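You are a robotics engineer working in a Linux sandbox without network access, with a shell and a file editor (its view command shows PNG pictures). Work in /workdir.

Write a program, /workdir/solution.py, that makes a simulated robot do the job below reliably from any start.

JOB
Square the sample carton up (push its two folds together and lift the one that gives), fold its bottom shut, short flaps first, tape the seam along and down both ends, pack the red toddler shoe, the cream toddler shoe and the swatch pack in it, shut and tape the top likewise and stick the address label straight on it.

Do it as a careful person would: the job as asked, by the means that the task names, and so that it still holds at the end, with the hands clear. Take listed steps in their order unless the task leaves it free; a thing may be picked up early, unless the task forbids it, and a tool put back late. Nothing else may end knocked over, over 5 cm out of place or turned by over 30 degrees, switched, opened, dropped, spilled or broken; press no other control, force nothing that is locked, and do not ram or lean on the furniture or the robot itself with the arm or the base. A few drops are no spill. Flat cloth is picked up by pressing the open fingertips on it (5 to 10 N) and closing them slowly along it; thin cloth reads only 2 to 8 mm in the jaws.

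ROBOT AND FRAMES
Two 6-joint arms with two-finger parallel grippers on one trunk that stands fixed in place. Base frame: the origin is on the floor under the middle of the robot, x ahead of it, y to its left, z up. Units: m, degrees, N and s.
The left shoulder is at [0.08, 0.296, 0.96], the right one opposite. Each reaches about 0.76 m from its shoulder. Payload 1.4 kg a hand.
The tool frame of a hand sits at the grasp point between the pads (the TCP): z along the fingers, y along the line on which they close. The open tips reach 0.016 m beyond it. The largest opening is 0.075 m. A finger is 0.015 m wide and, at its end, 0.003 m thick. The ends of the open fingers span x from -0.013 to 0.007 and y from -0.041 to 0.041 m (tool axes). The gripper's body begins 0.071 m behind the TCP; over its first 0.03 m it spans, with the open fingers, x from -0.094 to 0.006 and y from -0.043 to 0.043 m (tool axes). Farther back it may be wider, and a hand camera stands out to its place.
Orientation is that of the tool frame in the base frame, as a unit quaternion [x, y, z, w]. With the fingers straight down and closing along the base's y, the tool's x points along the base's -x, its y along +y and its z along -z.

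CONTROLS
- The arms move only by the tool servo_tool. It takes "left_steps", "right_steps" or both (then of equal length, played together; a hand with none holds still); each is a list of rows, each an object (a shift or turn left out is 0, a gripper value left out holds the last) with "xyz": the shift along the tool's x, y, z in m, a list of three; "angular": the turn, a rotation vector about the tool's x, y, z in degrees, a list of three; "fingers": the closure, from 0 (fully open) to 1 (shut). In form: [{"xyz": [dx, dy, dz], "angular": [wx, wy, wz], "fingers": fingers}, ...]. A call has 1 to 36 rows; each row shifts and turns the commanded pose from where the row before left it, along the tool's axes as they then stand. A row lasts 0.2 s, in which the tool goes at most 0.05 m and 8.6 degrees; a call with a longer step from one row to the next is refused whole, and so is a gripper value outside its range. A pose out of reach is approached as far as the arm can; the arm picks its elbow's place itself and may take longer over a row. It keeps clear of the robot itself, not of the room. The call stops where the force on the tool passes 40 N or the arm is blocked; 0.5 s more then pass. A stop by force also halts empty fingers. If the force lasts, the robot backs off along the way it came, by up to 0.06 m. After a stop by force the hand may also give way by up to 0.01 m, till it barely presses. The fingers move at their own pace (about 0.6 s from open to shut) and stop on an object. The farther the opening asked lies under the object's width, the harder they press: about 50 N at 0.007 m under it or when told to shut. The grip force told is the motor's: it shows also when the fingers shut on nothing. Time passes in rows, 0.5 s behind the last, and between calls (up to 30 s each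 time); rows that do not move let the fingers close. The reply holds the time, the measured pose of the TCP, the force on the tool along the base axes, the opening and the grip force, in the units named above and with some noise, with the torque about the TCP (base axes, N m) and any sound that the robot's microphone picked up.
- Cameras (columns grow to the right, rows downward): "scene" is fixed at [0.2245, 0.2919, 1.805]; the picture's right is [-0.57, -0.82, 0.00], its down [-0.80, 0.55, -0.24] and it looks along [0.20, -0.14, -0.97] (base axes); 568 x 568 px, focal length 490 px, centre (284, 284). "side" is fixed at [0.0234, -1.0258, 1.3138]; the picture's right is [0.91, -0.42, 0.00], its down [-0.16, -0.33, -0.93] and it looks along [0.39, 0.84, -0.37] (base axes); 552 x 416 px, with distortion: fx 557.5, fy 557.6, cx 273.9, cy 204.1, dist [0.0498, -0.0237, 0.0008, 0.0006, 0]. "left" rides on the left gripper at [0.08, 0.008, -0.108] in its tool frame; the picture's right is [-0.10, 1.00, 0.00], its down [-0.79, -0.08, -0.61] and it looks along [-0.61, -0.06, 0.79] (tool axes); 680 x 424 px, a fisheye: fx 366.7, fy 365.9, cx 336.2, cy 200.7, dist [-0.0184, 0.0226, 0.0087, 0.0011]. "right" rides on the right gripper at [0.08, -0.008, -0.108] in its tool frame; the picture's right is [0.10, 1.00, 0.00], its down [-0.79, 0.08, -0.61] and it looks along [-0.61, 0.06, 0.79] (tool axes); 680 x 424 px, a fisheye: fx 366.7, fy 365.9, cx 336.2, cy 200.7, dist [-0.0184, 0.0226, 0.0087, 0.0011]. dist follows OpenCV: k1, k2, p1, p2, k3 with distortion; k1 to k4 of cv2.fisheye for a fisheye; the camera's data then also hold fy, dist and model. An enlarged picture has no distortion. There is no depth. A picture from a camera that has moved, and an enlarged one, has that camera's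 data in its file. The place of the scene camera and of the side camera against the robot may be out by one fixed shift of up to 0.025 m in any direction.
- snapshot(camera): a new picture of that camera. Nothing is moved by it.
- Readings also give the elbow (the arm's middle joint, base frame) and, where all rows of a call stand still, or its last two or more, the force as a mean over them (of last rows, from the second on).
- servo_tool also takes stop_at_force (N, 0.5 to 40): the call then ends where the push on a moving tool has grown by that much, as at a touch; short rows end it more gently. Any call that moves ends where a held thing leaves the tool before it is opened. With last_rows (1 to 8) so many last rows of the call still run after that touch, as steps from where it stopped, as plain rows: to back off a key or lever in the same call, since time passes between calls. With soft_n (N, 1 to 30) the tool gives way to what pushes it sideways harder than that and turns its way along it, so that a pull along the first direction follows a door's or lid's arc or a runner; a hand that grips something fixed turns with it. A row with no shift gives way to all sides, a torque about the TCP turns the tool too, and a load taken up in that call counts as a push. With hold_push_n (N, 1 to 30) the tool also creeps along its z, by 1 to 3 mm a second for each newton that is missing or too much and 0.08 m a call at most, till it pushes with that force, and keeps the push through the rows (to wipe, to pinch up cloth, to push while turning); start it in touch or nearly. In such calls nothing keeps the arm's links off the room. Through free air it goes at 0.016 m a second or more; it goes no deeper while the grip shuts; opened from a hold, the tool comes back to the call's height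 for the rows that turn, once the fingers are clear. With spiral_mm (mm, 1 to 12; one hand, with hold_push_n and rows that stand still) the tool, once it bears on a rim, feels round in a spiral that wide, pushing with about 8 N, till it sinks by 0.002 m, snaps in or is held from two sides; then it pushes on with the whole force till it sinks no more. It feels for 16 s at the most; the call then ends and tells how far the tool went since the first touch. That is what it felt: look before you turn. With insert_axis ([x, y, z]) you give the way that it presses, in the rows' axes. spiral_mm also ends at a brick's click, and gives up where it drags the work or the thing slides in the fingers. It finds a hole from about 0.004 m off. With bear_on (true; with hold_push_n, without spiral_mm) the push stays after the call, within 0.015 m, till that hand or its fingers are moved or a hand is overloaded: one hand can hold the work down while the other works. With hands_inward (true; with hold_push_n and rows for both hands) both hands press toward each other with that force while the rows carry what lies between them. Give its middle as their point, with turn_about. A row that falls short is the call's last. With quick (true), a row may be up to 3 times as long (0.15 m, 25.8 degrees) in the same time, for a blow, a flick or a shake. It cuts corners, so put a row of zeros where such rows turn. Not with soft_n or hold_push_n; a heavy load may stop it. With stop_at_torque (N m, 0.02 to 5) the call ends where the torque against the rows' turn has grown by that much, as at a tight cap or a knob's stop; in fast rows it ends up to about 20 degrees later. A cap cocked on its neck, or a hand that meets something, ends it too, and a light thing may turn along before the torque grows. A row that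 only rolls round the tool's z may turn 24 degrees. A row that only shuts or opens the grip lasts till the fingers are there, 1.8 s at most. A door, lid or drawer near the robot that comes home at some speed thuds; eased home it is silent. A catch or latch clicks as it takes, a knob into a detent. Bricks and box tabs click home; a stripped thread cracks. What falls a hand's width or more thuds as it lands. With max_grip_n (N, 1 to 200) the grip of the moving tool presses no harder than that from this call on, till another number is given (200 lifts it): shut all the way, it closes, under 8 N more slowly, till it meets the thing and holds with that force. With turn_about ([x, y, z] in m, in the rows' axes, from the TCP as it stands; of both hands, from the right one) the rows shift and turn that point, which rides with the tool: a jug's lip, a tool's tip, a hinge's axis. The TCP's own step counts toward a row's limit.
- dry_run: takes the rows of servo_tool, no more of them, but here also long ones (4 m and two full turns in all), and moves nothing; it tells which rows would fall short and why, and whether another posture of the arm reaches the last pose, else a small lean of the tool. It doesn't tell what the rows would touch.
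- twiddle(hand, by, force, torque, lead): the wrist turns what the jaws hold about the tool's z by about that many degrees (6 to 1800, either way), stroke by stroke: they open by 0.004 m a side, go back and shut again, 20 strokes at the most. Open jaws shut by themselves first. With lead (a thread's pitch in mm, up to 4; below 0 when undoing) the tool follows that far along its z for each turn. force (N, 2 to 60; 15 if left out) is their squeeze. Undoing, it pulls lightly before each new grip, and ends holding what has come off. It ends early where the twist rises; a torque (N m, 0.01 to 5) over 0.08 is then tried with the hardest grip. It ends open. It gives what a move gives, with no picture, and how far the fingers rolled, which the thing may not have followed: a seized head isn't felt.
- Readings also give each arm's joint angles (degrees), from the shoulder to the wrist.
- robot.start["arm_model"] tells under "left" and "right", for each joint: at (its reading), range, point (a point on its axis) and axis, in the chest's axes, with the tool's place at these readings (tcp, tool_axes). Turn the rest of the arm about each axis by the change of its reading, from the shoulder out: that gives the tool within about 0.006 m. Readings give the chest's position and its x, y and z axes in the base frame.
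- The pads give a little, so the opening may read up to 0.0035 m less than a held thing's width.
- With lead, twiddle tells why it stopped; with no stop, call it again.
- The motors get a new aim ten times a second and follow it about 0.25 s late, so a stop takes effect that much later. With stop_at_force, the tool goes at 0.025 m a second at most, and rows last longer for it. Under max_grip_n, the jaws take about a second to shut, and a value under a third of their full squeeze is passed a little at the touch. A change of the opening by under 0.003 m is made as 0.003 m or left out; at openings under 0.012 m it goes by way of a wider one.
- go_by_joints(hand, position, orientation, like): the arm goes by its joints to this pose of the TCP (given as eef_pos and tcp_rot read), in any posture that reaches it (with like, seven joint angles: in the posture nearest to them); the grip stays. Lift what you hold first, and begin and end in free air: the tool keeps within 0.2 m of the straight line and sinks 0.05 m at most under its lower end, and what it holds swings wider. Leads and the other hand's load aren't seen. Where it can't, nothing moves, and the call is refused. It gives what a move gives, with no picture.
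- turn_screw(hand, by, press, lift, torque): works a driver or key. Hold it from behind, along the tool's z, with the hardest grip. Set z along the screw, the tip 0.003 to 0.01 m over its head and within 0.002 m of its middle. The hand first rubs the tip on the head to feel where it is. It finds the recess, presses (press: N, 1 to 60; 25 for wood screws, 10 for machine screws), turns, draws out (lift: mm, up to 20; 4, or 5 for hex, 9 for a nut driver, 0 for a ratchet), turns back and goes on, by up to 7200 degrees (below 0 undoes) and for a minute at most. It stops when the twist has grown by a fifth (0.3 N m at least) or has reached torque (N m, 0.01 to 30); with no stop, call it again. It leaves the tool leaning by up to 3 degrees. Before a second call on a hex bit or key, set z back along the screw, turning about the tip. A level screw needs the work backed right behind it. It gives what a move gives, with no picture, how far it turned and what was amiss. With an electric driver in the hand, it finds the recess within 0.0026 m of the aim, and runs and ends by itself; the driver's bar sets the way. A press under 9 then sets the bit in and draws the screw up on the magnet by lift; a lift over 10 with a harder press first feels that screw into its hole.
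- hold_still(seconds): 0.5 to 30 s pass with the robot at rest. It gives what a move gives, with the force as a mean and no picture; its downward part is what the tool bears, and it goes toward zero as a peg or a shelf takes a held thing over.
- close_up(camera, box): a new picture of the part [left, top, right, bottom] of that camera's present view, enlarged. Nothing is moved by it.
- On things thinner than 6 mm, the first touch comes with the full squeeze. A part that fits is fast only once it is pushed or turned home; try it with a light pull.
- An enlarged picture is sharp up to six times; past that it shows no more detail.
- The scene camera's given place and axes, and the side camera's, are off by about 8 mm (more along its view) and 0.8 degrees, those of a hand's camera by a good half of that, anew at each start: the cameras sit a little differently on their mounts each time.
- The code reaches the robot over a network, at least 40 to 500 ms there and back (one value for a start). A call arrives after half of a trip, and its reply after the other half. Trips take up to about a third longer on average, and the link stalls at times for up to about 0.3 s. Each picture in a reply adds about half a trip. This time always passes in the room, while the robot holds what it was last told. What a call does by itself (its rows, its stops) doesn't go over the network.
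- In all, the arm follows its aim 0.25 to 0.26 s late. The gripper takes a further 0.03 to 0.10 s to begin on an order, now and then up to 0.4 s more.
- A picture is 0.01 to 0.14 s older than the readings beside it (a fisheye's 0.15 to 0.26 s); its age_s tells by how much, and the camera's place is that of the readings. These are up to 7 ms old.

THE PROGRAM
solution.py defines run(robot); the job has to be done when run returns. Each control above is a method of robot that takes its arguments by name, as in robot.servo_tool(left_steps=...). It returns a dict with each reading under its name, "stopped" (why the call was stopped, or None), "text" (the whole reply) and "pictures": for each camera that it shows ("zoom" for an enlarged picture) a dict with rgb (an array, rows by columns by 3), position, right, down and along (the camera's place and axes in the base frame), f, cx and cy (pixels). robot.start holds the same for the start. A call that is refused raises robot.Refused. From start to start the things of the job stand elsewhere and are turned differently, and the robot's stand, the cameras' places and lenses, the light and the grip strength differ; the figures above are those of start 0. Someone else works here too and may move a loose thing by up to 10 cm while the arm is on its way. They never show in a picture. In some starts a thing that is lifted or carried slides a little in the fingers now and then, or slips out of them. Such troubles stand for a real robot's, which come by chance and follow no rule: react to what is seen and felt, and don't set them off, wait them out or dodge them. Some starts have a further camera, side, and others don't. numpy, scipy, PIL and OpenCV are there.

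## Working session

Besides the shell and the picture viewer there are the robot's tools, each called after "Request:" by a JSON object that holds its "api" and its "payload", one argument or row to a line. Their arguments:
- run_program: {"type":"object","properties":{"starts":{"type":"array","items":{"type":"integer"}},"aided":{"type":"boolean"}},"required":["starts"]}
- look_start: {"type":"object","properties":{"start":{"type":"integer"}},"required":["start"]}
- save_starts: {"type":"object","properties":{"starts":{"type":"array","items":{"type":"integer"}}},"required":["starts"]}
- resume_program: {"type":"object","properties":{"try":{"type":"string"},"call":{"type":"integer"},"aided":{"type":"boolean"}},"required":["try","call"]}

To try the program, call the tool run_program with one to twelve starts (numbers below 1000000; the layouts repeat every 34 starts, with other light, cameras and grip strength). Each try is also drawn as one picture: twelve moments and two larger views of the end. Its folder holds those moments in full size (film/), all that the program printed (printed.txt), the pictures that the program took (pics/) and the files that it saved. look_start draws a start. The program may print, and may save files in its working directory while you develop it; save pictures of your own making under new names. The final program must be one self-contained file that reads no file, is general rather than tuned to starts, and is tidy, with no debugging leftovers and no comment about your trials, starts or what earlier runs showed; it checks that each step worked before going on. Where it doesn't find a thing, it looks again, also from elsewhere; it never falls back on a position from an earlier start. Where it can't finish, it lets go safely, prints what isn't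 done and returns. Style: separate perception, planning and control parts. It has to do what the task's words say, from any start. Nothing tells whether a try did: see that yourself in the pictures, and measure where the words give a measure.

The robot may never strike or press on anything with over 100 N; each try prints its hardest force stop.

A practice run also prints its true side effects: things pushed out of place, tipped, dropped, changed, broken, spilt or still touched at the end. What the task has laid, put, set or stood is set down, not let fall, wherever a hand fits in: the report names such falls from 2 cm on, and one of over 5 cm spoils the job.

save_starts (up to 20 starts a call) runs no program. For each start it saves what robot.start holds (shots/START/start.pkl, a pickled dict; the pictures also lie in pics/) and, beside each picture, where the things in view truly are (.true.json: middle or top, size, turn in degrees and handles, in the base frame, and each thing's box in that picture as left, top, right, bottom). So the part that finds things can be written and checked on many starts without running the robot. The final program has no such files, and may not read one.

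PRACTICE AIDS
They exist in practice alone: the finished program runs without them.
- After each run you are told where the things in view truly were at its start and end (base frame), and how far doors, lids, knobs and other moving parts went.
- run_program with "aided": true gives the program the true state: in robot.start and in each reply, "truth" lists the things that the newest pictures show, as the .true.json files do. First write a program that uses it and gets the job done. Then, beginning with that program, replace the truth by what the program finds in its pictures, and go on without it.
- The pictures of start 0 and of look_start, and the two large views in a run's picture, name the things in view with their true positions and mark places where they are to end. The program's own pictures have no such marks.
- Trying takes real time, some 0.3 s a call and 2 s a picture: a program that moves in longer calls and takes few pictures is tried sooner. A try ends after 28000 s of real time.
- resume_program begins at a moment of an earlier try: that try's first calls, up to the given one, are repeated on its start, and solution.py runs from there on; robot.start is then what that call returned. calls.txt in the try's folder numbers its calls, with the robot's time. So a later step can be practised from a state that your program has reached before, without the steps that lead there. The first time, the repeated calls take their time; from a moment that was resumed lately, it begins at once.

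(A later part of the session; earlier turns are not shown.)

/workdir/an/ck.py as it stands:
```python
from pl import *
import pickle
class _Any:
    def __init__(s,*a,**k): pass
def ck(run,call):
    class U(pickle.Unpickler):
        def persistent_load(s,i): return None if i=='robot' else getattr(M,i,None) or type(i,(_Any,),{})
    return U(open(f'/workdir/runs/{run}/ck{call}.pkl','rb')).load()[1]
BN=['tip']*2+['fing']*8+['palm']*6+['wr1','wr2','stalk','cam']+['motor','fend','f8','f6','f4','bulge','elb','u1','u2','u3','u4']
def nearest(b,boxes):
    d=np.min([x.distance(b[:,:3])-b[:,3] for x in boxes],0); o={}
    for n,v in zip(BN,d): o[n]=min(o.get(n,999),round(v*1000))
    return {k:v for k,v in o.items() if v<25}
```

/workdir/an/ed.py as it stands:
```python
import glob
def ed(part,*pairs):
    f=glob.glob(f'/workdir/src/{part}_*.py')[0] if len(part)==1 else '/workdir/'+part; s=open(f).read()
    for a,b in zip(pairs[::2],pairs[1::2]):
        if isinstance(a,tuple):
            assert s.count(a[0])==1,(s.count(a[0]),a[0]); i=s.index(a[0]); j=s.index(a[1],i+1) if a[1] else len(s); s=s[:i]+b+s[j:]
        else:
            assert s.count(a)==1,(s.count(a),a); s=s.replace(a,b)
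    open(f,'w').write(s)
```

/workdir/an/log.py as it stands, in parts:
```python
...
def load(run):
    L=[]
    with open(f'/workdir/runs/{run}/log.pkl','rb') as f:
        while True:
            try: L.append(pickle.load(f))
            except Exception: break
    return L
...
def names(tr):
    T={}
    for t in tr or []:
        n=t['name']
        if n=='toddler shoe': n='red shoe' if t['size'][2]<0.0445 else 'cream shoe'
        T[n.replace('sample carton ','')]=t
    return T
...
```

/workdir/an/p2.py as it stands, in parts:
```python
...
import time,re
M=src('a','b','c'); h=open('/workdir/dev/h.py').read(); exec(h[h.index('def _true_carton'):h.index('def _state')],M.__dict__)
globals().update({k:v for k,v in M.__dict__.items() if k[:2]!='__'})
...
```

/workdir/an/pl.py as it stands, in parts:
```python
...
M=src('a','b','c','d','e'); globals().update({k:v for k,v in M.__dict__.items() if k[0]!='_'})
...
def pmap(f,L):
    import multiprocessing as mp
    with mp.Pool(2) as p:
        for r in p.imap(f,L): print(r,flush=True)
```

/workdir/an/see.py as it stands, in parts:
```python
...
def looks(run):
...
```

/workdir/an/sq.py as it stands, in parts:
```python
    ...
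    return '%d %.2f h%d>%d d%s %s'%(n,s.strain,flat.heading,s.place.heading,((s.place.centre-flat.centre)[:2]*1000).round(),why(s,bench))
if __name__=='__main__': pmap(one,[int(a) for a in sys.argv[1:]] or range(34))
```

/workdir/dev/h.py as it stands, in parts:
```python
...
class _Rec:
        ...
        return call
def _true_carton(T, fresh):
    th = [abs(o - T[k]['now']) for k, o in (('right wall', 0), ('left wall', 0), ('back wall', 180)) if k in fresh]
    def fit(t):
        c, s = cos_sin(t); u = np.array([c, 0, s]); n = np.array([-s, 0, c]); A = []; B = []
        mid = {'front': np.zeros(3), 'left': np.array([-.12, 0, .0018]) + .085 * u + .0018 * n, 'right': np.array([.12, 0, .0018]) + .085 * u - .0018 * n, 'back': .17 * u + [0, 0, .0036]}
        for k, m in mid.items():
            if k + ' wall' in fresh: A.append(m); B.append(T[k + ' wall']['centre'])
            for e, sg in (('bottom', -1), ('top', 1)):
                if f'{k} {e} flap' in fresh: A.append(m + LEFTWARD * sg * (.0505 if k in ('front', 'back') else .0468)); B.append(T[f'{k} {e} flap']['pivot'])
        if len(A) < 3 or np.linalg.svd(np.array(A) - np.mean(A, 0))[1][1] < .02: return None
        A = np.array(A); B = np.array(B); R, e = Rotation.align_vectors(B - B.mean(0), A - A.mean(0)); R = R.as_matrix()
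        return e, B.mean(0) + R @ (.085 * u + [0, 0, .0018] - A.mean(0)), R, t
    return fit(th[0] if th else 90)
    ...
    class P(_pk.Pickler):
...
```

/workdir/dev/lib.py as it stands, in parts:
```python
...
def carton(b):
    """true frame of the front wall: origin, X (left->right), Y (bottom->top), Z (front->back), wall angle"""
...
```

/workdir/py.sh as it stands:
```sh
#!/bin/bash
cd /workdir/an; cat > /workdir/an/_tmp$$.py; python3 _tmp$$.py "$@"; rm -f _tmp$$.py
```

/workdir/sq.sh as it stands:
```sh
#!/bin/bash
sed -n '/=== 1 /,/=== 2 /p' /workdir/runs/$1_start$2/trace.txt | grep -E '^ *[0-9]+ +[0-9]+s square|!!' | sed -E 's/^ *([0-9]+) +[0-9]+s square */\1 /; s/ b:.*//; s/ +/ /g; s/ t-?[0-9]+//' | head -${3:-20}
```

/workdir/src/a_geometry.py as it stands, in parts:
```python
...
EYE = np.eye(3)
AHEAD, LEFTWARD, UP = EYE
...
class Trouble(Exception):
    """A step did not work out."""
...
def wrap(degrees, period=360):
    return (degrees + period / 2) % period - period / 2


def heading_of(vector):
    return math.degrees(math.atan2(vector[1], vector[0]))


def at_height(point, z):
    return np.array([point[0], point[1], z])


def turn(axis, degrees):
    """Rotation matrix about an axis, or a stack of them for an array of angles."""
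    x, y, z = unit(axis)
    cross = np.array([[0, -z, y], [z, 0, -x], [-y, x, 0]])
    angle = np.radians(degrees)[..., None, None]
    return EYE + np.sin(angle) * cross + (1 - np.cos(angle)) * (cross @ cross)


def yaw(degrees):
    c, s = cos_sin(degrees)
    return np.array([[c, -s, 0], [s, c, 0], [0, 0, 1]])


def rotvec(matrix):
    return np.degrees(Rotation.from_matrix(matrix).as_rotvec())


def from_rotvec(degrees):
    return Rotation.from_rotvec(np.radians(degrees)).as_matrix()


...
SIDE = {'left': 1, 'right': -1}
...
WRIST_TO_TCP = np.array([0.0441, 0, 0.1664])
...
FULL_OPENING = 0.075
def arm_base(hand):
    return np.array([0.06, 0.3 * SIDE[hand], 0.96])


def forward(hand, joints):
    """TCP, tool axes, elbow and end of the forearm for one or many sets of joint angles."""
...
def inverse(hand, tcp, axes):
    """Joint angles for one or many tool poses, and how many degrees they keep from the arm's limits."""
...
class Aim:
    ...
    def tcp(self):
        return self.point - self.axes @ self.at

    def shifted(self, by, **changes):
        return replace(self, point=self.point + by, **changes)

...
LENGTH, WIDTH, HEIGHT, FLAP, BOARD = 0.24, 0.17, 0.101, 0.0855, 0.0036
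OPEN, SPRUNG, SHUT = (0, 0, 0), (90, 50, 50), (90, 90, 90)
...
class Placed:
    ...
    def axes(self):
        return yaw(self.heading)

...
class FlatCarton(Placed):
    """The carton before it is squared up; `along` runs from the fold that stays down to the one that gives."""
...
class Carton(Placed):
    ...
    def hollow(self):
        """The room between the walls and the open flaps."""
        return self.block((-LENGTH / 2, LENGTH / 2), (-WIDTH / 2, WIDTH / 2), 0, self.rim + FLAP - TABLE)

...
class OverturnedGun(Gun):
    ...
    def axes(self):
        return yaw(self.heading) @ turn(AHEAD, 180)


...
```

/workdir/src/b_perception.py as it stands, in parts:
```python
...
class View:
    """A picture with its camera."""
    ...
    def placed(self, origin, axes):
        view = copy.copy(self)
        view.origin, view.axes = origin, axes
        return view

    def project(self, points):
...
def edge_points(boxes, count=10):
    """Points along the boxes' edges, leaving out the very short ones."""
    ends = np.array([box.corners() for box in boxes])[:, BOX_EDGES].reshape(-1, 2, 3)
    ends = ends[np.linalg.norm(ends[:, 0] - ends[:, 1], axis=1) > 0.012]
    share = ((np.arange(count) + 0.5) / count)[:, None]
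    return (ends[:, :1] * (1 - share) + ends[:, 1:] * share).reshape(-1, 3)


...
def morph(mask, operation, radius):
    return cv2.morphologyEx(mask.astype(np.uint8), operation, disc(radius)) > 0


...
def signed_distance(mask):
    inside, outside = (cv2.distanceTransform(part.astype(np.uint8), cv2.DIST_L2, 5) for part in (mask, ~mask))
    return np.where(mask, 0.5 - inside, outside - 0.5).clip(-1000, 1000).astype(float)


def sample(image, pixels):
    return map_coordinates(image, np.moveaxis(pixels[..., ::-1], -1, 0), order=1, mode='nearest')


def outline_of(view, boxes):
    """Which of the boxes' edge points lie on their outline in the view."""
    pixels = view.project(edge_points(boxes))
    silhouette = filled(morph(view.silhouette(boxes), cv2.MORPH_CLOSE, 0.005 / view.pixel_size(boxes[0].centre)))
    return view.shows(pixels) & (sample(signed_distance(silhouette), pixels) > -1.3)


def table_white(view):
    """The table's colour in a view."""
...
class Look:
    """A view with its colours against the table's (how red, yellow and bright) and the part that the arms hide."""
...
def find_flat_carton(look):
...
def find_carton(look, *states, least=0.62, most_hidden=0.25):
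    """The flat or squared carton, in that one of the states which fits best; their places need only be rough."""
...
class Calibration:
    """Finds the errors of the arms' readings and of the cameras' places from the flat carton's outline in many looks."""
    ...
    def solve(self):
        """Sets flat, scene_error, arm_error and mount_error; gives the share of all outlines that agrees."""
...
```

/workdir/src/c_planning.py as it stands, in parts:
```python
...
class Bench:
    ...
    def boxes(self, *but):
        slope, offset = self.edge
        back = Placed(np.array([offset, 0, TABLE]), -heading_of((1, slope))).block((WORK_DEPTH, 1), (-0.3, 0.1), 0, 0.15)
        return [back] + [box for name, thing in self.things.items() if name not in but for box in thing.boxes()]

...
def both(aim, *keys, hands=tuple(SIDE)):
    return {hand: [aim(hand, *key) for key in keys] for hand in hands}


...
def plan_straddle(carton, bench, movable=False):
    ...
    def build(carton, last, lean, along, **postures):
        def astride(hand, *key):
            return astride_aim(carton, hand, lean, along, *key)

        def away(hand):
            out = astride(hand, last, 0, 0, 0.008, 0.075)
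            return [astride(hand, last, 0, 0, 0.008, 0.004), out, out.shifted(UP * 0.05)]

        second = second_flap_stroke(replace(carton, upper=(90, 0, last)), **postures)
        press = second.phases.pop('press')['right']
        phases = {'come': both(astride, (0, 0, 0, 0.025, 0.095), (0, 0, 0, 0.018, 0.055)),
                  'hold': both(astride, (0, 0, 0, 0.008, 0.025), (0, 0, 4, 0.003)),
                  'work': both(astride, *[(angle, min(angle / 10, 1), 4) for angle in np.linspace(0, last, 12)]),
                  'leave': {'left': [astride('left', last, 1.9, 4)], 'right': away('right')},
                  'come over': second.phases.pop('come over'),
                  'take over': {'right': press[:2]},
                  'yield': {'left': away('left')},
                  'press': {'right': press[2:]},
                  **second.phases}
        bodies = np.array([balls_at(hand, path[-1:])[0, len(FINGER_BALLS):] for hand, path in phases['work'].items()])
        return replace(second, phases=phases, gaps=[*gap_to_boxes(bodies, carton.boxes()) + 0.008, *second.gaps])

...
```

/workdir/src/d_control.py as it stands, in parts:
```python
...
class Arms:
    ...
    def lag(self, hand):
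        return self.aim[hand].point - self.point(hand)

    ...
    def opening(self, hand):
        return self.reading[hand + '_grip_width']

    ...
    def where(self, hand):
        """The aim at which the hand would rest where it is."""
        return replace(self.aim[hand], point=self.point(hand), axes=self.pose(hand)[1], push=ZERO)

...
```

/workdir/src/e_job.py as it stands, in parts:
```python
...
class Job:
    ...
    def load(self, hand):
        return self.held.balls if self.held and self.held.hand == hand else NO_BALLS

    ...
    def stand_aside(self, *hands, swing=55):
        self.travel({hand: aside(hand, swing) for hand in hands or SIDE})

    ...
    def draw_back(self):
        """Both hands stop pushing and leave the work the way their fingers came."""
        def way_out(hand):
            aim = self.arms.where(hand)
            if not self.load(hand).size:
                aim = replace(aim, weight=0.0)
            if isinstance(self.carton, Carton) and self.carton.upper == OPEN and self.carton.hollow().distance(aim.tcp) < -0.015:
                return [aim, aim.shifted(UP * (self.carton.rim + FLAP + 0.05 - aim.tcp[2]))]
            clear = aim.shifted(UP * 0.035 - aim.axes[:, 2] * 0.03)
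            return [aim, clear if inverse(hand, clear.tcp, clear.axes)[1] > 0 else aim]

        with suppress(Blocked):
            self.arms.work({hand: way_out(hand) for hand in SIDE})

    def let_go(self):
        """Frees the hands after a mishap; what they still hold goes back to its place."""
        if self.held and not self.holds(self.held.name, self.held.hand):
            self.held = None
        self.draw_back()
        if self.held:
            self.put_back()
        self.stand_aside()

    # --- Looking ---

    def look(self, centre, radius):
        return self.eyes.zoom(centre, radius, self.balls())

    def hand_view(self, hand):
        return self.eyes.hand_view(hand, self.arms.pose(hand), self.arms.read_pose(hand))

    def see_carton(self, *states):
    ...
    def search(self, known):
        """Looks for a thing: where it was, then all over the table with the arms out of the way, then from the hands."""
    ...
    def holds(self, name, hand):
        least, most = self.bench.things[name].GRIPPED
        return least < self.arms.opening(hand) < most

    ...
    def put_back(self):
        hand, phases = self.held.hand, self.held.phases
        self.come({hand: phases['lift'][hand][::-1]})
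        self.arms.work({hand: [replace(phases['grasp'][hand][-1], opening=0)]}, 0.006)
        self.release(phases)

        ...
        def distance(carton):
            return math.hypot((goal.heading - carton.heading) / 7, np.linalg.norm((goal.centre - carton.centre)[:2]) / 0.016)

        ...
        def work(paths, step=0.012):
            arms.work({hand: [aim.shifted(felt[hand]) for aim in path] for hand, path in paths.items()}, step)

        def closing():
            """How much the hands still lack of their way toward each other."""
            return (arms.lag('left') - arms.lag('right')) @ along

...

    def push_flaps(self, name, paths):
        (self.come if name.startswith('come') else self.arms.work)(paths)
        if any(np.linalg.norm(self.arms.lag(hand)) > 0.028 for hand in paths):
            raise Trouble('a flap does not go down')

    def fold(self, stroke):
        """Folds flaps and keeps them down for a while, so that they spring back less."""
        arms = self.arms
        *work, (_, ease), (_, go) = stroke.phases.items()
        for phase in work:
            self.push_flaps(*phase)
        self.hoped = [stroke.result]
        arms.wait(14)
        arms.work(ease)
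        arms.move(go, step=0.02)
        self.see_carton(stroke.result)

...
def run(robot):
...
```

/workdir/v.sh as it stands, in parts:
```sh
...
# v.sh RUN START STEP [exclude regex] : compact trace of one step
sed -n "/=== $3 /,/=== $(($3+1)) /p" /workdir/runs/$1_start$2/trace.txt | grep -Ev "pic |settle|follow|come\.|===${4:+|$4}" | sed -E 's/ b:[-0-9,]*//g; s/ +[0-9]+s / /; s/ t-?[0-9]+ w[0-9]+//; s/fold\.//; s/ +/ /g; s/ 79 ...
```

```bash
cd /workdir && ./py.sh <<'E'
from ed import ed
ed('c', "both(astride, (0, 0, 0, 0.025, 0.095), (0, 0, 0, 0.018, 0.055))", "both(astride, (0, 0, 0, 0.04, 0.095), (0, 0, 0, 0.033, 0.055))",
 "(0, 0, 0, 0.008, 0.025), (0, 0, 4, 0.003)", "(0, 0, 0, 0.01, 0.03), (0, 0, 4, 0.003)")
ed('e', ("        def way_out(hand):", "        with suppress(Blocked):\n            self.arms.work({hand: way_out"), '''        def way_out(hand):
            aim, empty = self.arms.where(hand), not self.held or self.held.hand != hand
            if empty:
                aim = replace(aim, weight=0.0, opening=min(self.arms.opening(hand) + 0.008, FULL_OPENING))
            if isinstance(self.carton, Carton) and self.carton.upper == OPEN and self.carton.hollow().distance(aim.tcp) < -0.015:
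                return [aim, aim.shifted(UP * (self.carton.rim + FLAP + 0.05 - aim.tcp[2]))]
            way = [aim.shifted(UP * up - aim.axes[:, 2] * back * empty) for up, back in ((0.004, 0.05), (0.04, 0.06))]
            return [aim] + [clear for clear in way if inverse(hand, clear.tcp, clear.axes)[1] > 0]

''', ("        if self.held and not self.holds(self.held.name", "    # --- Looking"), '''        for _ in range(3):
            if self.held and not self.holds(self.held.name, self.held.hand):
                self.held = None
            self.draw_back()
            with suppress(Blocked):
                if self.held:
                    self.put_back()
                return self.stand_aside()
        raise Trouble('the hands do not get free')

''', ("    def push_flaps(", "    def fold("), '''    def push_flaps(self, name, paths):
        (self.come if name.startswith('come') else self.arms.work)(paths)
        if any(np.linalg.norm(self.arms.lag(hand)) > (0.015 if name == 'hold' else 0.028) for hand in paths):
            raise Trouble('a flap does not go down')

''')
E
./sq.sh 059 82 8; grep CAL runs/059_start82/trace.txt | cut -c1-170; sed -n '/=== 4 /,/=== 5 /p' runs/059_start82/trace.txt | grep -v "settle\|follow" | sed -E 's/ t:[-0-9,]*//; s/ +/ /g; s/ t-?[0-9]+ w[0-9]+//; s/ [0-9]+s / /' | tail -n +4 | head -12 | cut -c1-100;  sed -n '/=== 8 /,/=== 12 /p' runs/059_start82/trace.txt | grep -E "SEE (red|cream|swatch)|GRASP|grip left 0.000|!!" | sed -E 's/ c\[.*//; s/ +/ /g' | cut -c1-120
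```

```text
37 l[3 -3 1]f2 r[2 0 -1]f2 c[461 -107 747] h-96 w2
38 l[-4 -3 1]f6 r[1 -3 0]f6 c[465 -110 747] h-97 w2
39 l[-4 3 -1]f10 r[1 -2 0]f10 c[465 -110 757] h-97 w2
40 l[-2 8 -2]f25 r[2 -8 -7]f25 c[464 -109 761] h-98 w11
41 l[-5 3 -3]f12 r[3 -1 -2]f12 c[467 -98 788] h-98 w31
42 l[-8 -3 0] r[5 0 0] c[464 -109 747] h-98 w2
!! Trying again: the fold did not give.
49 l[3 0 1]f2 r[6 0 -1]f2 c[464 -109 747] h-98 w2
   CAL 0.91 [-6 2 1] {'left': (array([-0.9,  0. ,  0.8, -0.8, -0.5, -2.8]), '[5 0 2]'), 'right': (array([ 0.3, -0.4,  0.1, -4.1,  0.6, -0.6]), '[-4 0 1]')} None
100 push_flaps.fold.WORK l[0 4 -10]f7 r[-2 10 3]f7 c[402 -117 876] h-114 b:98,96,79,35 
102 fold.EASE l[-2 2 -3] r[0 4 -3] c[398 -115 876] h-113 b:98,96,46,28 
103 fold.GO l[0 0 -4] r[0 -2 -6] c[398 -115 876] h-113 b:98,96,46,28 
 pic 104 close_up scene
 SEE carton 0.2s [410 -115] -112.8 err [12 0] 0.6 shear 1 
 pic 105 close_up scene
 pic 107 close_up scene
!! Trying again: a long flap stands up again.
108 draw_back.let_go l[2 2 1] r[1 -1 1] b:-,96,-,- 
 pic 110 close_up scene
 SEE carton 0.1s [411 -115] -113.2 shear 1 
 pic 111 close_up scene
 SEE swatch pack [438 463] 51.8 err [11 -2] -0.2 
266 716s grasp.GRASP l[2 4 -18] b:-,-,-,- t:-,0,-,- 
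!! Trying again: the fingers do not get round the swatch pack.
 SEE swatch pack [438 463] 51.8 err [11 -2] -0.2 
276 739s grasp.GRASP l[1 -2 0] b:-,-,-,- t:-,0,-,- 
277 grip left 0.000 -> 0.0454 ('swatch pack', True, 'in tool', '[4 -5 8]', 'at', '[438 458 752]', 51.0, 0)
 SEE red shoe [451 287] 355.2 err [12 -2] 0.2 
333 894s grasp.GRASP l[0 2 -1]
334 grip left 0.000 -> 0.0000 ('red shoe', True, 'in tool', '[17 -8 25]', 'at', '[440 270 762]', -12.0, 0)
!! Trying again: the fingers missed the red shoe.
 SEE red shoe [452 268] 348.2 err [12 -3] 0.2 
348 930s grasp.GRASP l[1 1 0]
349 grip left 0.000 -> 0.0174 ('red shoe', True, 'in tool', '[16 -9 23]', 'at', '[437 251 761]', -17.0, 0)
!! Trying again: the fingers missed the red shoe.
 SEE red shoe [449 248] 343.6 err [11 -2] 0.6 
361 962s grasp.GRASP l[0 1 -1]
362 grip left 0.000 -> 0.0000 ('red shoe', True, 'in tool', '[17 -9 25]', 'at', '[432 230 762]', -22.0, 0)
!! Trying again: the fingers missed the red shoe.
 SEE red shoe [445 227] 338.9 err [13 -3] 0.9 
381 1026s grasp.GRASP l[0 1 -1]
382 grip left 0.000 -> 0.0391 ('red shoe', True, 'in tool', '[10 -5 3]', 'at', '[432 226 762]', -25.0, 0)
 SEE cream shoe [585 348] 171.4 err [14 -2] 5.4 BAD
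406 1087s grasp.GRASP l[2 3 -1]
409 grip left 0.000 -> 0.0357 ('cream shoe', True, 'in tool', '[38 -2 -7]', 'at', '[570 346 763]', 161.0, 0)
```

```bash
cd /workdir && sed -n '/^def find_fingertips/,$p' src/b_perception.py; ls an; ./py.sh <<'E'
import glob,re,numpy as np
o=[]
for f in sorted(glob.glob('/workdir/runs/05[679]_start*/trace.txt')):
    L=[re.search(r'square +l\[(.*?)\]f(\d+) r\[(.*?)\].* h(-?\d+) t-?\d+ w(\d+)',l) for l in open(f)]; L=[m for m in L if m]
    for a,b in zip(L,L[2:]):
        if b[2]=='12':
            h=np.radians(int(a[4])); al=np.array([np.cos(h),np.sin(h),0]); g=lambda m:(np.array(m[1].split(),float)-np.array(m[3].split(),float))@al
            o.append('%s:%.0f/w%s'%(f[-12:-10],g(b)-g(a),b[5]))
print(' '.join(o))
E
```

```text
def find_fingertips(looks, camera):
    """The open fingertips in a hand's camera (placed in the tool frame): the top of what is dark in all of its looks."""
    fingers = morph(np.max([look.bright for look in looks], axis=0) < 0.42, cv2.MORPH_OPEN, 1)
    expected = camera.project(Calibration.FINGERTIPS)
    rows, columns = np.nonzero(np.any([part for part in itertools.islice(blobs(fingers), 2) if part[-60:].any()] or [fingers], axis=0))
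    tips = []
    for column, _ in expected:
        near = np.abs(columns - column) < 70
        if not near.any():
            return None
        end = near & (rows < rows[near].min() + 3)
        tips.append((columns[end].mean(), rows[near].min() - 0.5))
    return np.array(tips) if np.abs(tips - expected).max() < 65 else None


class Calibration:
    """Finds the errors of the arms' readings and of the cameras' places from the flat carton's outline in many looks."""
    FINGERTIPS = np.array([[0.005, -0.039, 0.016], [0.005, 0.039, 0.016]])
    FLAT_SPREAD = [0.03, 0.03, 3]
    SCENE_SPREAD = [0.014] * 3 + [0.6] * 3 + [1]
    HAND_SPREAD = [0.8, 0.8, 0.8, 2.5, 2.5, 2.5] + [0.006] * 3 + [0.005, 0.005, 0.011] + [0.4] * 3 + [1]

    def __init__(self, flat, scene_look, hand_looks):
        """hand_looks holds for each hand a list of (look, joint angles)."""
        self.start, self.scene_look, self.hand_looks = flat, scene_look, hand_looks
        self.spread = np.array(self.FLAT_SPREAD + self.SCENE_SPREAD + self.HAND_SPREAD * 2)
        self.cameras, self.tips = {}, {}
        for hand, looks in hand_looks.items():
            view, (tcp, axes, _, _) = looks[0][0].view, forward(hand, looks[0][1])
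            self.cameras[hand] = view.placed(axes.T @ (view.origin - tcp), axes.T @ view.axes)
            self.tips[hand] = find_fingertips([look for look, _ in looks], self.cameras[hand])
        self.looks = [scene_look] + [look for hand in SIDE for look, _ in hand_looks[hand]]
        self._unpack(np.zeros(len(self.spread)))
        self.distances = [signed_distance(self._carton_mask(look)) for look in self.looks]

    def _carton_mask(self, look):
        expected = look.view.silhouette(self.start.boxes())
        mask = morph(morph(look.card, cv2.MORPH_OPEN, 3), cv2.MORPH_CLOSE, 5)
        return np.any([part for part in itertools.islice(blobs(mask), 4) if expected[part].mean() > 0.4] or [mask], axis=0)

    def _unpack(self, x):
        flat, scene, *hands = np.split(x * self.spread, (3, 10, 26))
        self.flat = self.start.moved(*flat)
        self.scene_error = scene[:3], from_rotvec(scene[3:6])
        view = self.scene_look.view
        self.views = [view.placed(view.origin + scene[:3], self.scene_error[1] @ view.axes)]
        self.arm_error, self.mount_error, self.tip_misfit, self.spills = {}, {}, [], [scene[6]]
        for hand, values in zip(SIDE, hands):
            offsets, shift, slide, twist, spill = np.split(values, (6, 9, 12, 15))
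            self.spills += [*spill] * len(self.hand_looks[hand])
            self.arm_error[hand] = offsets, shift
            camera = self.cameras[hand]
            camera = camera.placed(camera.origin + camera.axes @ slide, camera.axes @ from_rotvec(twist))
            self.mount_error[hand] = camera.origin - self.cameras[hand].origin, camera.axes @ self.cameras[hand].axes.T
            tcps, frames, _, _ = forward(hand, np.array([joints for _, joints in self.hand_looks[hand]]) + offsets)
            self.views += [camera.placed(tcp + shift + axes @ camera.origin, axes @ camera.axes) for tcp, axes in zip(tcps, frames)]
            if self.tips[hand] is not None:
                self.tip_misfit.append((camera.project(self.FINGERTIPS) - self.tips[hand]).ravel() / 3)

    def solve(self):
        """Sets flat, scene_error, arm_error and mount_error; gives the share of all outlines that agrees."""
        x = np.zeros(len(self.spread))
        covers = [signed_distance(morph(look.dark, cv2.MORPH_OPEN, 5) | look.hidden) for look in self.looks]
        for scale in (40, 20, 8, 3, 1.5):
            points = edge_points(self.flat.boxes())
            chosen = [outline_of(view, self.flat.boxes()) & (sample(cover, view.project(points)) > min(scale, 15) + 3)
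                      for view, cover in zip(self.views, covers)]

            def misfit(x):
                self._unpack(x)
                points = edge_points(self.flat.boxes())
                return np.concatenate([sample(distance, view.project(points[seen])) + spill
                                       for view, distance, spill, seen in zip(self.views, self.distances, self.spills, chosen)])

            def residuals(x):
                off = misfit(x)
                return np.concatenate([0.25 * off / np.sqrt(1 + (off / scale) ** 2) / max(1, scale / 4), *self.tip_misfit, x])

            x = least_squares(residuals, x, max_nfev=8, ftol=2e-3).x
            off = misfit(x)
        return float(np.mean(np.abs(off) < 2.5))


class Eyes:
    """Takes the pictures, with the measured errors of the cameras' places taken out."""

    def __init__(self, robot):
        self.robot = robot
        self.scene = View(robot.start['pictures']['scene'])
        self.white = table_white(self.scene)
        self.scene_error = ZERO, EYE
        self.mount_error = {hand: (ZERO, EYE) for hand in SIDE}

    def overview(self, balls):
        self.scene = View(self.robot.snapshot(camera='scene')['pictures']['scene'])
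        self.white = table_white(self.scene)
        return Look(self._righted(self.scene), self.white, balls)

    def zoom(self, centre, radius, balls):
        view = self._righted(self.scene)
        middle, half = view.project(centre), radius / view.pixel_size(centre)
        size = np.array(view.rgb.shape[1::-1])
        box = np.r_[np.clip(middle - half, 0, size - 20), np.clip(middle + half, 20, size)].round().astype(int)
        return Look(self._righted(View(self.robot.close_up(camera='scene', box=box.tolist())['pictures']['zoom'])), self.white, balls)

    def as_read(self, hand):
        """A hand camera's look, from where the readings put it."""
        view = View(self.robot.snapshot(camera=hand)['pictures'][hand])
        return Look(view, table_white(view))

    def hand_view(self, hand, pose, read_pose):
        (tcp, axes), (read_tcp, read_axes), (slide, twist) = pose, read_pose, self.mount_error[hand]
        view = View(self.robot.snapshot(camera=hand)['pictures'][hand])
        return view.placed(tcp + axes @ (read_axes.T @ (view.origin - read_tcp) + slide), axes @ twist @ read_axes.T @ view.axes)

    @staticmethod
    def from_above(view):
        """A hand camera's look, redrawn as if that camera looked straight down."""
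        down = View(dict(rgb=view.rgb, position=view.origin, right=-LEFTWARD, down=-AHEAD, along=-UP, f=420, cx=360, cy=360))
        pixels = view.project(down.on_level(np.indices((720, 720)).T, TABLE))
        down.rgb = cv2.remap(view.rgb, pixels.astype(np.float32), None, cv2.INTER_LINEAR)
        return Look(down, table_white(view))

    def _righted(self, view):
        shift, twist = self.scene_error
        return view.placed(view.origin + shift, twist @ view.axes)
am.py
c1.py
c2.py
c3.py
c4.py
c5.py
c6.py
c7.py
cf.py
ck.py
cs.py
ed.py
fake.py
fl.py
l2.py
lay.py
layouts.json
legs.py
log.py
mklay.py
ov.py
p1.py
p2.py
p3.py
p4.py
p5.py
p6.py
pl.py
q1.py
q2.py
q3.py
q4.py
q5.py
q6.py
s1.py
s2.py
s3.py
s4.py
s5.py
s6.py
see.py
show.py
sq.py
68:1/w30 69:-3/w33 70:1/w30 74:-1/w33 75:-1/w31 76:2/w31 83:2/w30 93:-1/w32 77:0/w32 78:15/w2 79:15/w2 80:-1/w31 77:-2/w31 78:-1/w33 79:-0/w31 80:-3/w33 81:-2/w33 82:1/w31 82:2/w30 84:1/w30 85:-1/w32
```

```bash
cd /workdir && ./py.sh <<'E'
from ed import ed
ed('e', """            if closing() < -0.04:
                raise Trouble('the fingertips lost the folds')
            work(phases['press'])
            pressed = closing()
""", """            lifted = closing()
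            if lifted < -0.04:
                raise Trouble('the fingertips lost the folds')
            work(phases['press'])
""", "pressed + 0.013", "lifted + 0.009")
E
cat > an/ge.py <<'E'
"""per grip of the left hand: jaw heading; along the jaws: hand estimate - truth, and how far the thing was off the jaws' middle before; rise of the hand"""
from ck import *
import glob,re
def one(run):
    L=load(run); cks=sorted(int(f.split('/ck')[1][:-4]) for f in glob.glob(f'/workdir/runs/{run}/ck*.pkl')); err=ck(run,cks[1]).arms.error; o=[]
    def pose(i):
        t,R,_,_=forward('left',np.delete(L[i][2]['left_joint angles'],2)+err['left'][0]); return t+err['left'][1],R
    for l in open(f'/workdir/runs/{run}/trace.txt'):
        m=re.match(r" *(\d+) grip left 0.000 -> (\S+) \('(red tape gun|swatch pack|red shoe|cream shoe)'",l)
        if not m or float(m[2])<.015: continue
        i=int(m[1]); (t0,_),(t1,R)=pose(i-1),pose(i); y=R[:,1]*np.sign(R[0,1]+R[1,1]*.3)
        g=lambda k:min((np.array(t['centre']) for t in L[k][2]['truth'] if t['name'][-4:]==m[3][-4:]),key=lambda c:np.linalg.norm(c-t1),default=None)
        a,b=g(i-1),g(i)
        if a is None or b is None: continue
        o.append('%s@%d:%+d/%+d'%({'red tape gun':'G','swatch pack':'S','red shoe':'R','cream shoe':'C'}[m[3]],heading_of(y),1000*((t1-b)@y+(.0175*(R[:,1]@y) if 'gun' in m[3] else 0)),1000*((b-a)-(t1-t0))@y))
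    e=np.median([[float(x) for x in m.split()] for m in re.findall(r'SEE carton.*err \[(.*?)\]',open(f'/workdir/runs/{run}/trace.txt').read())],axis=0)
    return run[1:3]+':'+run[9:]+' scene %s '%e.round().astype(int)+' '.join([x for x in o if x[0]=='G'][:2]+[x for x in o if x[0]!='G'])
pmap(one,[d.split('/')[-2] for d in sorted(glob.glob(f'/workdir/runs/{sys.argv[1]}_start*/see.pkl'))])
E
cd an; python3 ge.py '05[69]'
```

```text
56:68 scene [-1 -6] G@104:-5/-1 G@103:-6/-2 S@-18:+4/+1 R@95:-6/-8 C@10:+0/-4
56:69 scene [ 8 -1] G@94:+0/-2 G@93:-1/-2
56:70 scene [-7 -9] G@97:-6/+0 G@98:-5/+0
56:74 scene [-2  6] 
56:75 scene [-3  3] G@104:+7/-3 G@103:+6/-3 S@51:+4/-7 R@-60:-9/+10 C@-64:-15/+1
56:76 scene [ 5 -1] G@99:-4/+0 G@100:-1/-1 S@106:-3/+0 R@90:-2/-1 C@-8:+3/-4
56:83 scene [-3  0] 
56:93 scene [ 3 -1] G@83:+7/-7 G@81:+6/-6 S@52:+5/-1 R@94:+5/-3 C@-11:-5/+6
59:77 scene [-14  -2] G@99:+4/-1 G@100:+5/-4 S@96:+4/-3 R@83:+1/-6 C@79:-2/+0
59:78 scene [ 9 -2] G@97:+0/-1
59:79 scene [-3  3] G@102:+4/+0 G@102:+6/+0 S@45:+0/-6 R@84:+2/-4 C@19:-8/-1
59:80 scene [0 3] G@103:+5/-1 G@101:+4/+0 S@-68:-3/+0 R@95:+2/+1 C@77:+1/+0
59:81 scene [-1 -2] G@98:+2/-1 G@98:+3/+0 S@46:+0/-1 R@93:+2/+0 C@25:-4/-7
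59:82 scene [12  0] G@97:+3/-5 G@97:+2/-3 S@-38:-5/+13 R@78:+8/-15 R@68:+4/-3 C@81:+2/-3
59:84 scene [6 4] G@102:+6/+0 G@102:+4/-1 S@62:+5/+1 R@96:+3/-1 C@-12:-3/+4
59:85 scene [-3 -4] G@96:+0/-1 G@94:-3/+1 S@27:+3/+1 R@87:-3/+1 C@-6:+3/-3
```

```bash
cd /workdir && cat > an/cal.py <<'E'
"""offline calibration from a run's log"""
from ck import *
import glob,re
H={}; exec(open('/workdir/dev/h.py').read().split('def _true_carton')[1].split('def _mm')[0].join(['def _true_carton','']),M.__dict__,H)
def V(p): return View({**p,'rgb':cv2.imdecode(p['rgb'],1) if p['rgb'].ndim<3 else p['rgb']})
def data(run):
    f=open(f'/workdir/runs/{run}/log.pkl','rb'); HL={'left':[],'right':[]}; T={}
    while 1:
        n,kw,r=pickle.load(f); T.update(names(r.get('truth')))
        if 'left_joint angles' in r: rd=r
        if n=='snapshot':
            v=V(r['pictures'][kw['camera']])
            if kw['camera']=='scene': white=table_white(v); HL={'left':[],'right':[]}
            else: HL[kw['camera']].append((Look(v,table_white(v)),np.delete(rd[kw['camera']+'_joint angles'],2)))
        if n=='close_up' and HL['left']: lk=Look(V(r['pictures']['zoom']),white); break
    c=H['_true_carton'](T,set(T)); tr=c and FlatCarton(c[1],heading_of(c[2][:,0]))
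    return find_carton(lk,find_flat_carton(lk)),lk,HL,tr
def overlay(c,path):
    ims=[]
    for lk,v,d in zip(c.looks[1:],c.views[1:],c.distances[1:]):
        im=lk.view.rgb.copy(); im[np.abs(d)<1]=(0,255,255); P=edge_points(c.flat.boxes())[outline_of(v,c.flat.boxes())]
        for p in v.project(P): cv2.circle(im,tuple(int(x) for x in p.round()),3,(255,0,0),-1)
        h='left' if len(ims)<len(c.hand_looks['left']) else 'right'
        for p in (c.tips[h] if c.tips[h] is not None else []): cv2.circle(im,tuple(int(x) for x in p.round()),5,(0,255,0),-1)
        ims.append(cv2.resize(im,(340,212),interpolation=cv2.INTER_AREA))
    ims+=[ims[0]*0]*(-len(ims)%5); cv2.imwrite(path,np.vstack([np.hstack(ims[i:i+5]) for i in range(0,len(ims),5)])[...,::-1])
E
./py.sh <<'E'
from cal import *
fl,lk,HL,tr=data('059_start82'); c=Calibration(fl,lk,HL); print(c.solve(),c.flat.centre-tr.centre,c.tip_misfit,c.mount_error['left'][0],c.mount_error['right'][0],c.spills[:2]); overlay(c,'/workdir/pics/a.png')
E
```

```text
0.9064327485380117 [0.0129 0.0014 0.003 ] [array([-0.045 , -0.7374,  0.1635,  0.0913]), array([-0.4814, -0.0144, -0.2688, -0.3924])] [-0.0057  0.0013  0.0022] [ 0.0054 -0.0026 -0.0083] [np.float64(-0.5362733476026929), np.float64(0.34456958991097936)]
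```

View /workdir/pics/a.png

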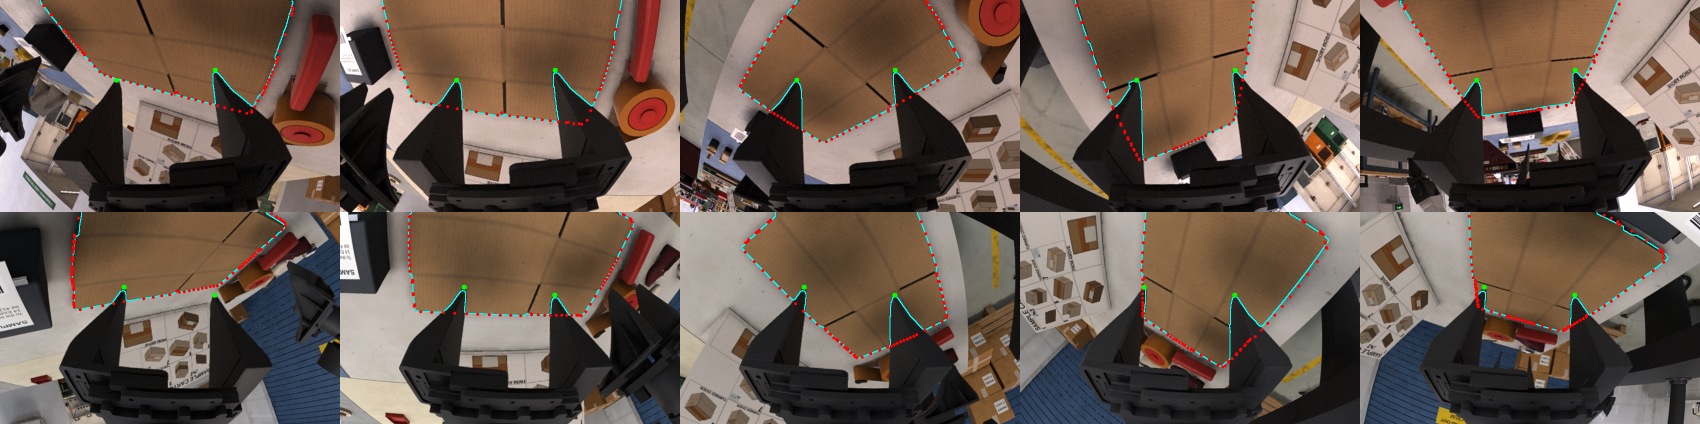

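```bash
cd /workdir && cat > an/cal2.py <<'E'
"""true camera pose of each calibration view -> views.pkl"""
from cal import *
from scipy.optimize import least_squares
def one(run):
    fl,lk,HL,tr=data(run)
    if not tr: return None
    c=Calibration(fl,lk,HL); c.solve(); out=[]; k=1; Y=yaw(wrap(tr.heading-c.flat.heading,180))
    for h in SIDE:
        for look,q in HL[h]:
            v,d,sp=c.views[k],c.distances[k],c.spills[k]; k+=1
            cover=signed_distance(morph(look.dark,cv2.MORPH_OPEN,5)|look.hidden); P=edge_points(c.flat.boxes()); P=P[outline_of(v,c.flat.boxes())&(sample(cover,v.project(P))>6)]
            f=lambda x:sample(d,v.placed(v.origin+x[:3]/1000,from_rotvec(x[3:])@v.axes).project(P))+sp
            def r(x): o=f(x); return np.r_[o/np.sqrt(1+(o/2)**2),x/[30,30,30,5,5,5]]
            s=least_squares(r,np.zeros(6)); x=s.x; J=s.jac
            o=v.origin+x[:3]/1000; o=at_height(tr.centre+Y@(o-c.flat.centre),o[2])
            out.append(dict(h=h,q=q,o=o,R=Y@from_rotvec(x[3:])@v.axes,cov=np.linalg.inv(J.T@J),cam=(c.cameras[h].origin,c.cameras[h].axes),tips=c.tips[h],ray=None if c.tips[h] is None else c.mount_error[h],x=x,rms=np.median(np.abs(f(x)))))
    return run,out
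if __name__=='__main__':
    from multiprocessing import Pool
    R={d.split('_start')[1].split('/')[0]:d.split('/')[-2] for d in sorted(glob.glob('/workdir/runs/0[56]*_start*/ck0.pkl'))}
    D=[d for d in Pool(2).map(one,R.values()) if d]; pickle.dump(D,open('views.pkl','wb'))
    X=np.array([v['x'] for _,o in D for v in o]); print(len(D),X.std(0).round(2),np.median([v['rms'] for _,o in D for v in o]),np.median([np.sqrt(np.diag(v['cov'])) for _,o in D for v in o],0).round(2))
E
cd an; time python3 cal2.py
```

```text
19 [2.94 2.56 2.08 0.34 0.4  0.36] 0.2715189024385356 [1.55 1.13 1.23 0.18 0.24 0.15]
real	0m16.499s
user	0m30.516s
sys	0m0.832s
```

```bash
cd /workdir && cat > an/cal3.py <<'E'
"""variance components of the arms' true error"""
from pl import *
import pickle
from scipy.optimize import minimize,least_squares
from scipy.linalg import block_diag,cho_factor,cho_solve
D=pickle.load(open('views.pkl','rb')); RAD=np.pi/180
def cam(h,q,c):
    t,R,_,_=forward(h,q); return t+R@c[0],R@c[1]
def dif(a,b): return np.r_[(a[0]-b[0])*1000,rotvec(a[1]@b[1].T)]
def torque(h,q):
    t,R,e,f=forward(h,q+np.vstack([np.zeros(6),np.eye(6)*.01])); w=t-R@WRIST_TO_TCP
    U=(t+R@(-.035,0,-.11))[:,2]*7+w[:,2]*3.5+f[:,2]*8+e[:,2]*12
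    return -(U[1:]-U[0])/(.01*RAD)
def rot_at(p,o,R): return np.vstack([np.cross(R.T,o-p).T*1000*RAD,R])
S=[]
for run,vs in D:
    for h in SIDE:
        W=[v for v in vs if v['h']==h]
        x0=least_squares(lambda x:np.r_[np.concatenate([dif((v['o'],v['R']),cam(h,v['q']+x,v['cam']))/[8,8,8,.7,.7,.7] for v in W]),x/2],np.zeros(6)).x
        G={}; y=[]; last=np.array([-70,-8,100,76,90,-40]); 
        for k,v in enumerate(W):
            q=v['q']+x0; c0=cam(h,q,v['cam']); J=np.array([dif(cam(h,q+e*.01,v['cam']),c0)/.01 for e in np.eye(6)]).T
            y.append(dif((v['o'],v['R']),c0)+J@x0); tau=torque(h,q); t,R,e,f=forward(h,q); own=np.eye(len(W))[k]; mv=np.sign(v['q']-last); last=v['q']
            sw=yaw(-SIDE[h]*q[0]); fr=[(arm_base(h),sw),(e,sw@turn(LEFTWARD,q[1])),(f,sw@turn(LEFTWARD,q[1]+q[2])),(t-R@WRIST_TO_TCP,sw@turn(LEFTWARD,q[1]+q[2]+q[3]))]
            g={'shift':np.eye(6)[:,:3],'basetilt':rot_at(arm_base(h),c0[0],EYE),'slide':np.vstack([c0[1][:,:2],np.zeros((3,2))]),'slidez':np.r_[c0[1][:,2],0,0,0][:,None],'twist':np.vstack([np.zeros((3,3)),c0[1]]),
               'linkt':np.hstack([np.vstack([A,0*A]) for _,A in fr]),'linkr':np.hstack([rot_at(p,c0[0],A) for p,A in fr]),'nt':np.kron(own,np.eye(6)[:,:3]),'nr':np.kron(own,np.eye(6)[:,3:])}
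            for j in range(6):
                c=J[:,j:j+1]; g['off%d'%j]=c; g['noise%d'%j]=c*own; g['gear%d'%j]=c*(q[j]-(0,20,80,40,90,0)[j])/57; g['Mmv%d'%j]=c*mv[j]; g['Moff%d'%j]=c
                if j: g['Mflex%d'%j]=c*tau[j]; g['flex%d'%j]=c*tau[j]
                if j>2: g['Mplay%d'%j]=c*np.tanh(tau[j]/.05)
            for n,a in g.items(): G.setdefault(n,[]).append(a)
        S.append((np.concatenate(y),{n:np.vstack(a) for n,a in G.items()},block_diag(*[v['cov'] for v in W]),run,h))
def fit(rand,mean):
    rn=[n for n in S[0][1] if n.rstrip('012345') in rand.split() or n in rand.split()]; mn=[n for n in S[0][1] if n[0]=='M' and (n[1:].rstrip('012345') in mean.split() or n[1:] in mean.split())]
    Ks=[np.array([G[n]@G[n].T for n in rn]+[C]) for _,G,C,*_ in S]; Xs=[np.hstack([G[n] for n in mn]+[0*y[:,None]]) for y,G,*_ in S]
    def nll(s,full=False):
        I=[np.linalg.inv(np.tensordot(s**2,K,1)+1e-4*np.eye(K.shape[1])) for K in Ks]; A=sum(X.T@i@X for X,i in zip(Xs,I))+1e-6*np.eye(len(mn)+1); b=np.linalg.solve(A,sum(X.T@i@s_[0] for X,i,s_ in zip(Xs,I,S)))
        v=0; g=0
        for X,i,K,s_ in zip(Xs,I,Ks,S):
            r=s_[0]-X@b; a=i@r; v+=.5*(r@a-np.linalg.slogdet(i)[1]); g=g+s*np.einsum('kij,ij->k',K,i-np.outer(a,a))
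        return (b,np.sqrt(np.diag(np.linalg.inv(A)))) if full else (v,g)
    r=minimize(nll,np.full(len(rn)+1,.7),jac=True,method='L-BFGS-B'); b,e=nll(r.x,True)
    print('nll %.1f'%r.fun,' '.join('%s=%.2f'%(n,abs(x)) for n,x in zip(rn+['pix'],r.x) if abs(x)>.01),'|',' '.join('%s=%.2f(%.2f)'%(n[1:],x,s) for n,x,s in zip(mn,b,e)))
if __name__=='__main__':
    B='off slide slidez twist noise nt nr'
    fit(B+' shift',''); fit(B+' shift','flex mv play'); fit(B+' shift basetilt linkt linkr gear flex','flex mv play')
E
cd an; time python3 cal3.py
```

```text
nll 809.6 shift=6.35 slide=2.82 slidez=7.25 twist=0.32 nt=0.63 nr=0.03 off0=0.48 noise0=0.12 noise1=0.12 off2=0.51 noise2=0.06 off3=2.25 noise3=0.04 off4=1.27 noise4=0.09 off5=1.86 noise5=0.15 pix=1.34 | 
nll 738.4 shift=6.39 slide=2.93 slidez=7.27 twist=0.33 nt=0.65 off0=0.36 noise0=0.13 noise1=0.11 off2=0.26 off3=2.24 noise3=0.04 off4=1.28 off5=1.88 noise5=0.11 pix=1.30 | mv0=-0.01(0.02) mv1=-0.06(0.02) flex1=0.02(0.01) mv2=0.04(0.04) flex2=-0.02(0.03) mv3=0.03(0.05) flex3=0.18(0.16) play3=0.05(0.03) mv4=0.01(0.02) flex4=-1.96(0.52) play4=0.15(0.05) mv5=-0.15(0.02) flex5=129.38(29.51) play5=-7.40(1.61)
nll 726.4 shift=6.14 basetilt=0.40 slide=2.90 slidez=7.33 twist=0.34 linkt=0.72 nt=0.62 noise0=0.12 gear0=0.16 noise1=0.08 off3=2.20 noise3=0.01 gear3=0.06 off4=1.29 gear4=0.03 flex4=0.20 off5=1.84 noise5=0.04 gear5=0.07 flex5=1.02 pix=1.25 | mv0=-0.04(0.02) mv1=-0.04(0.02) flex1=0.02(0.01) mv2=0.01(0.03) flex2=-0.02(0.03) mv3=-0.01(0.04) flex3=0.09(0.16) play3=0.07(0.02) mv4=0.02(0.02) flex4=-1.26(0.54) play4=0.10(0.05) mv5=-0.11(0.02) flex5=57.22(29.37) play5=-3.36(1.61)
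real	0m2.832s
user	0m2.803s
sys	0m0.028s
```

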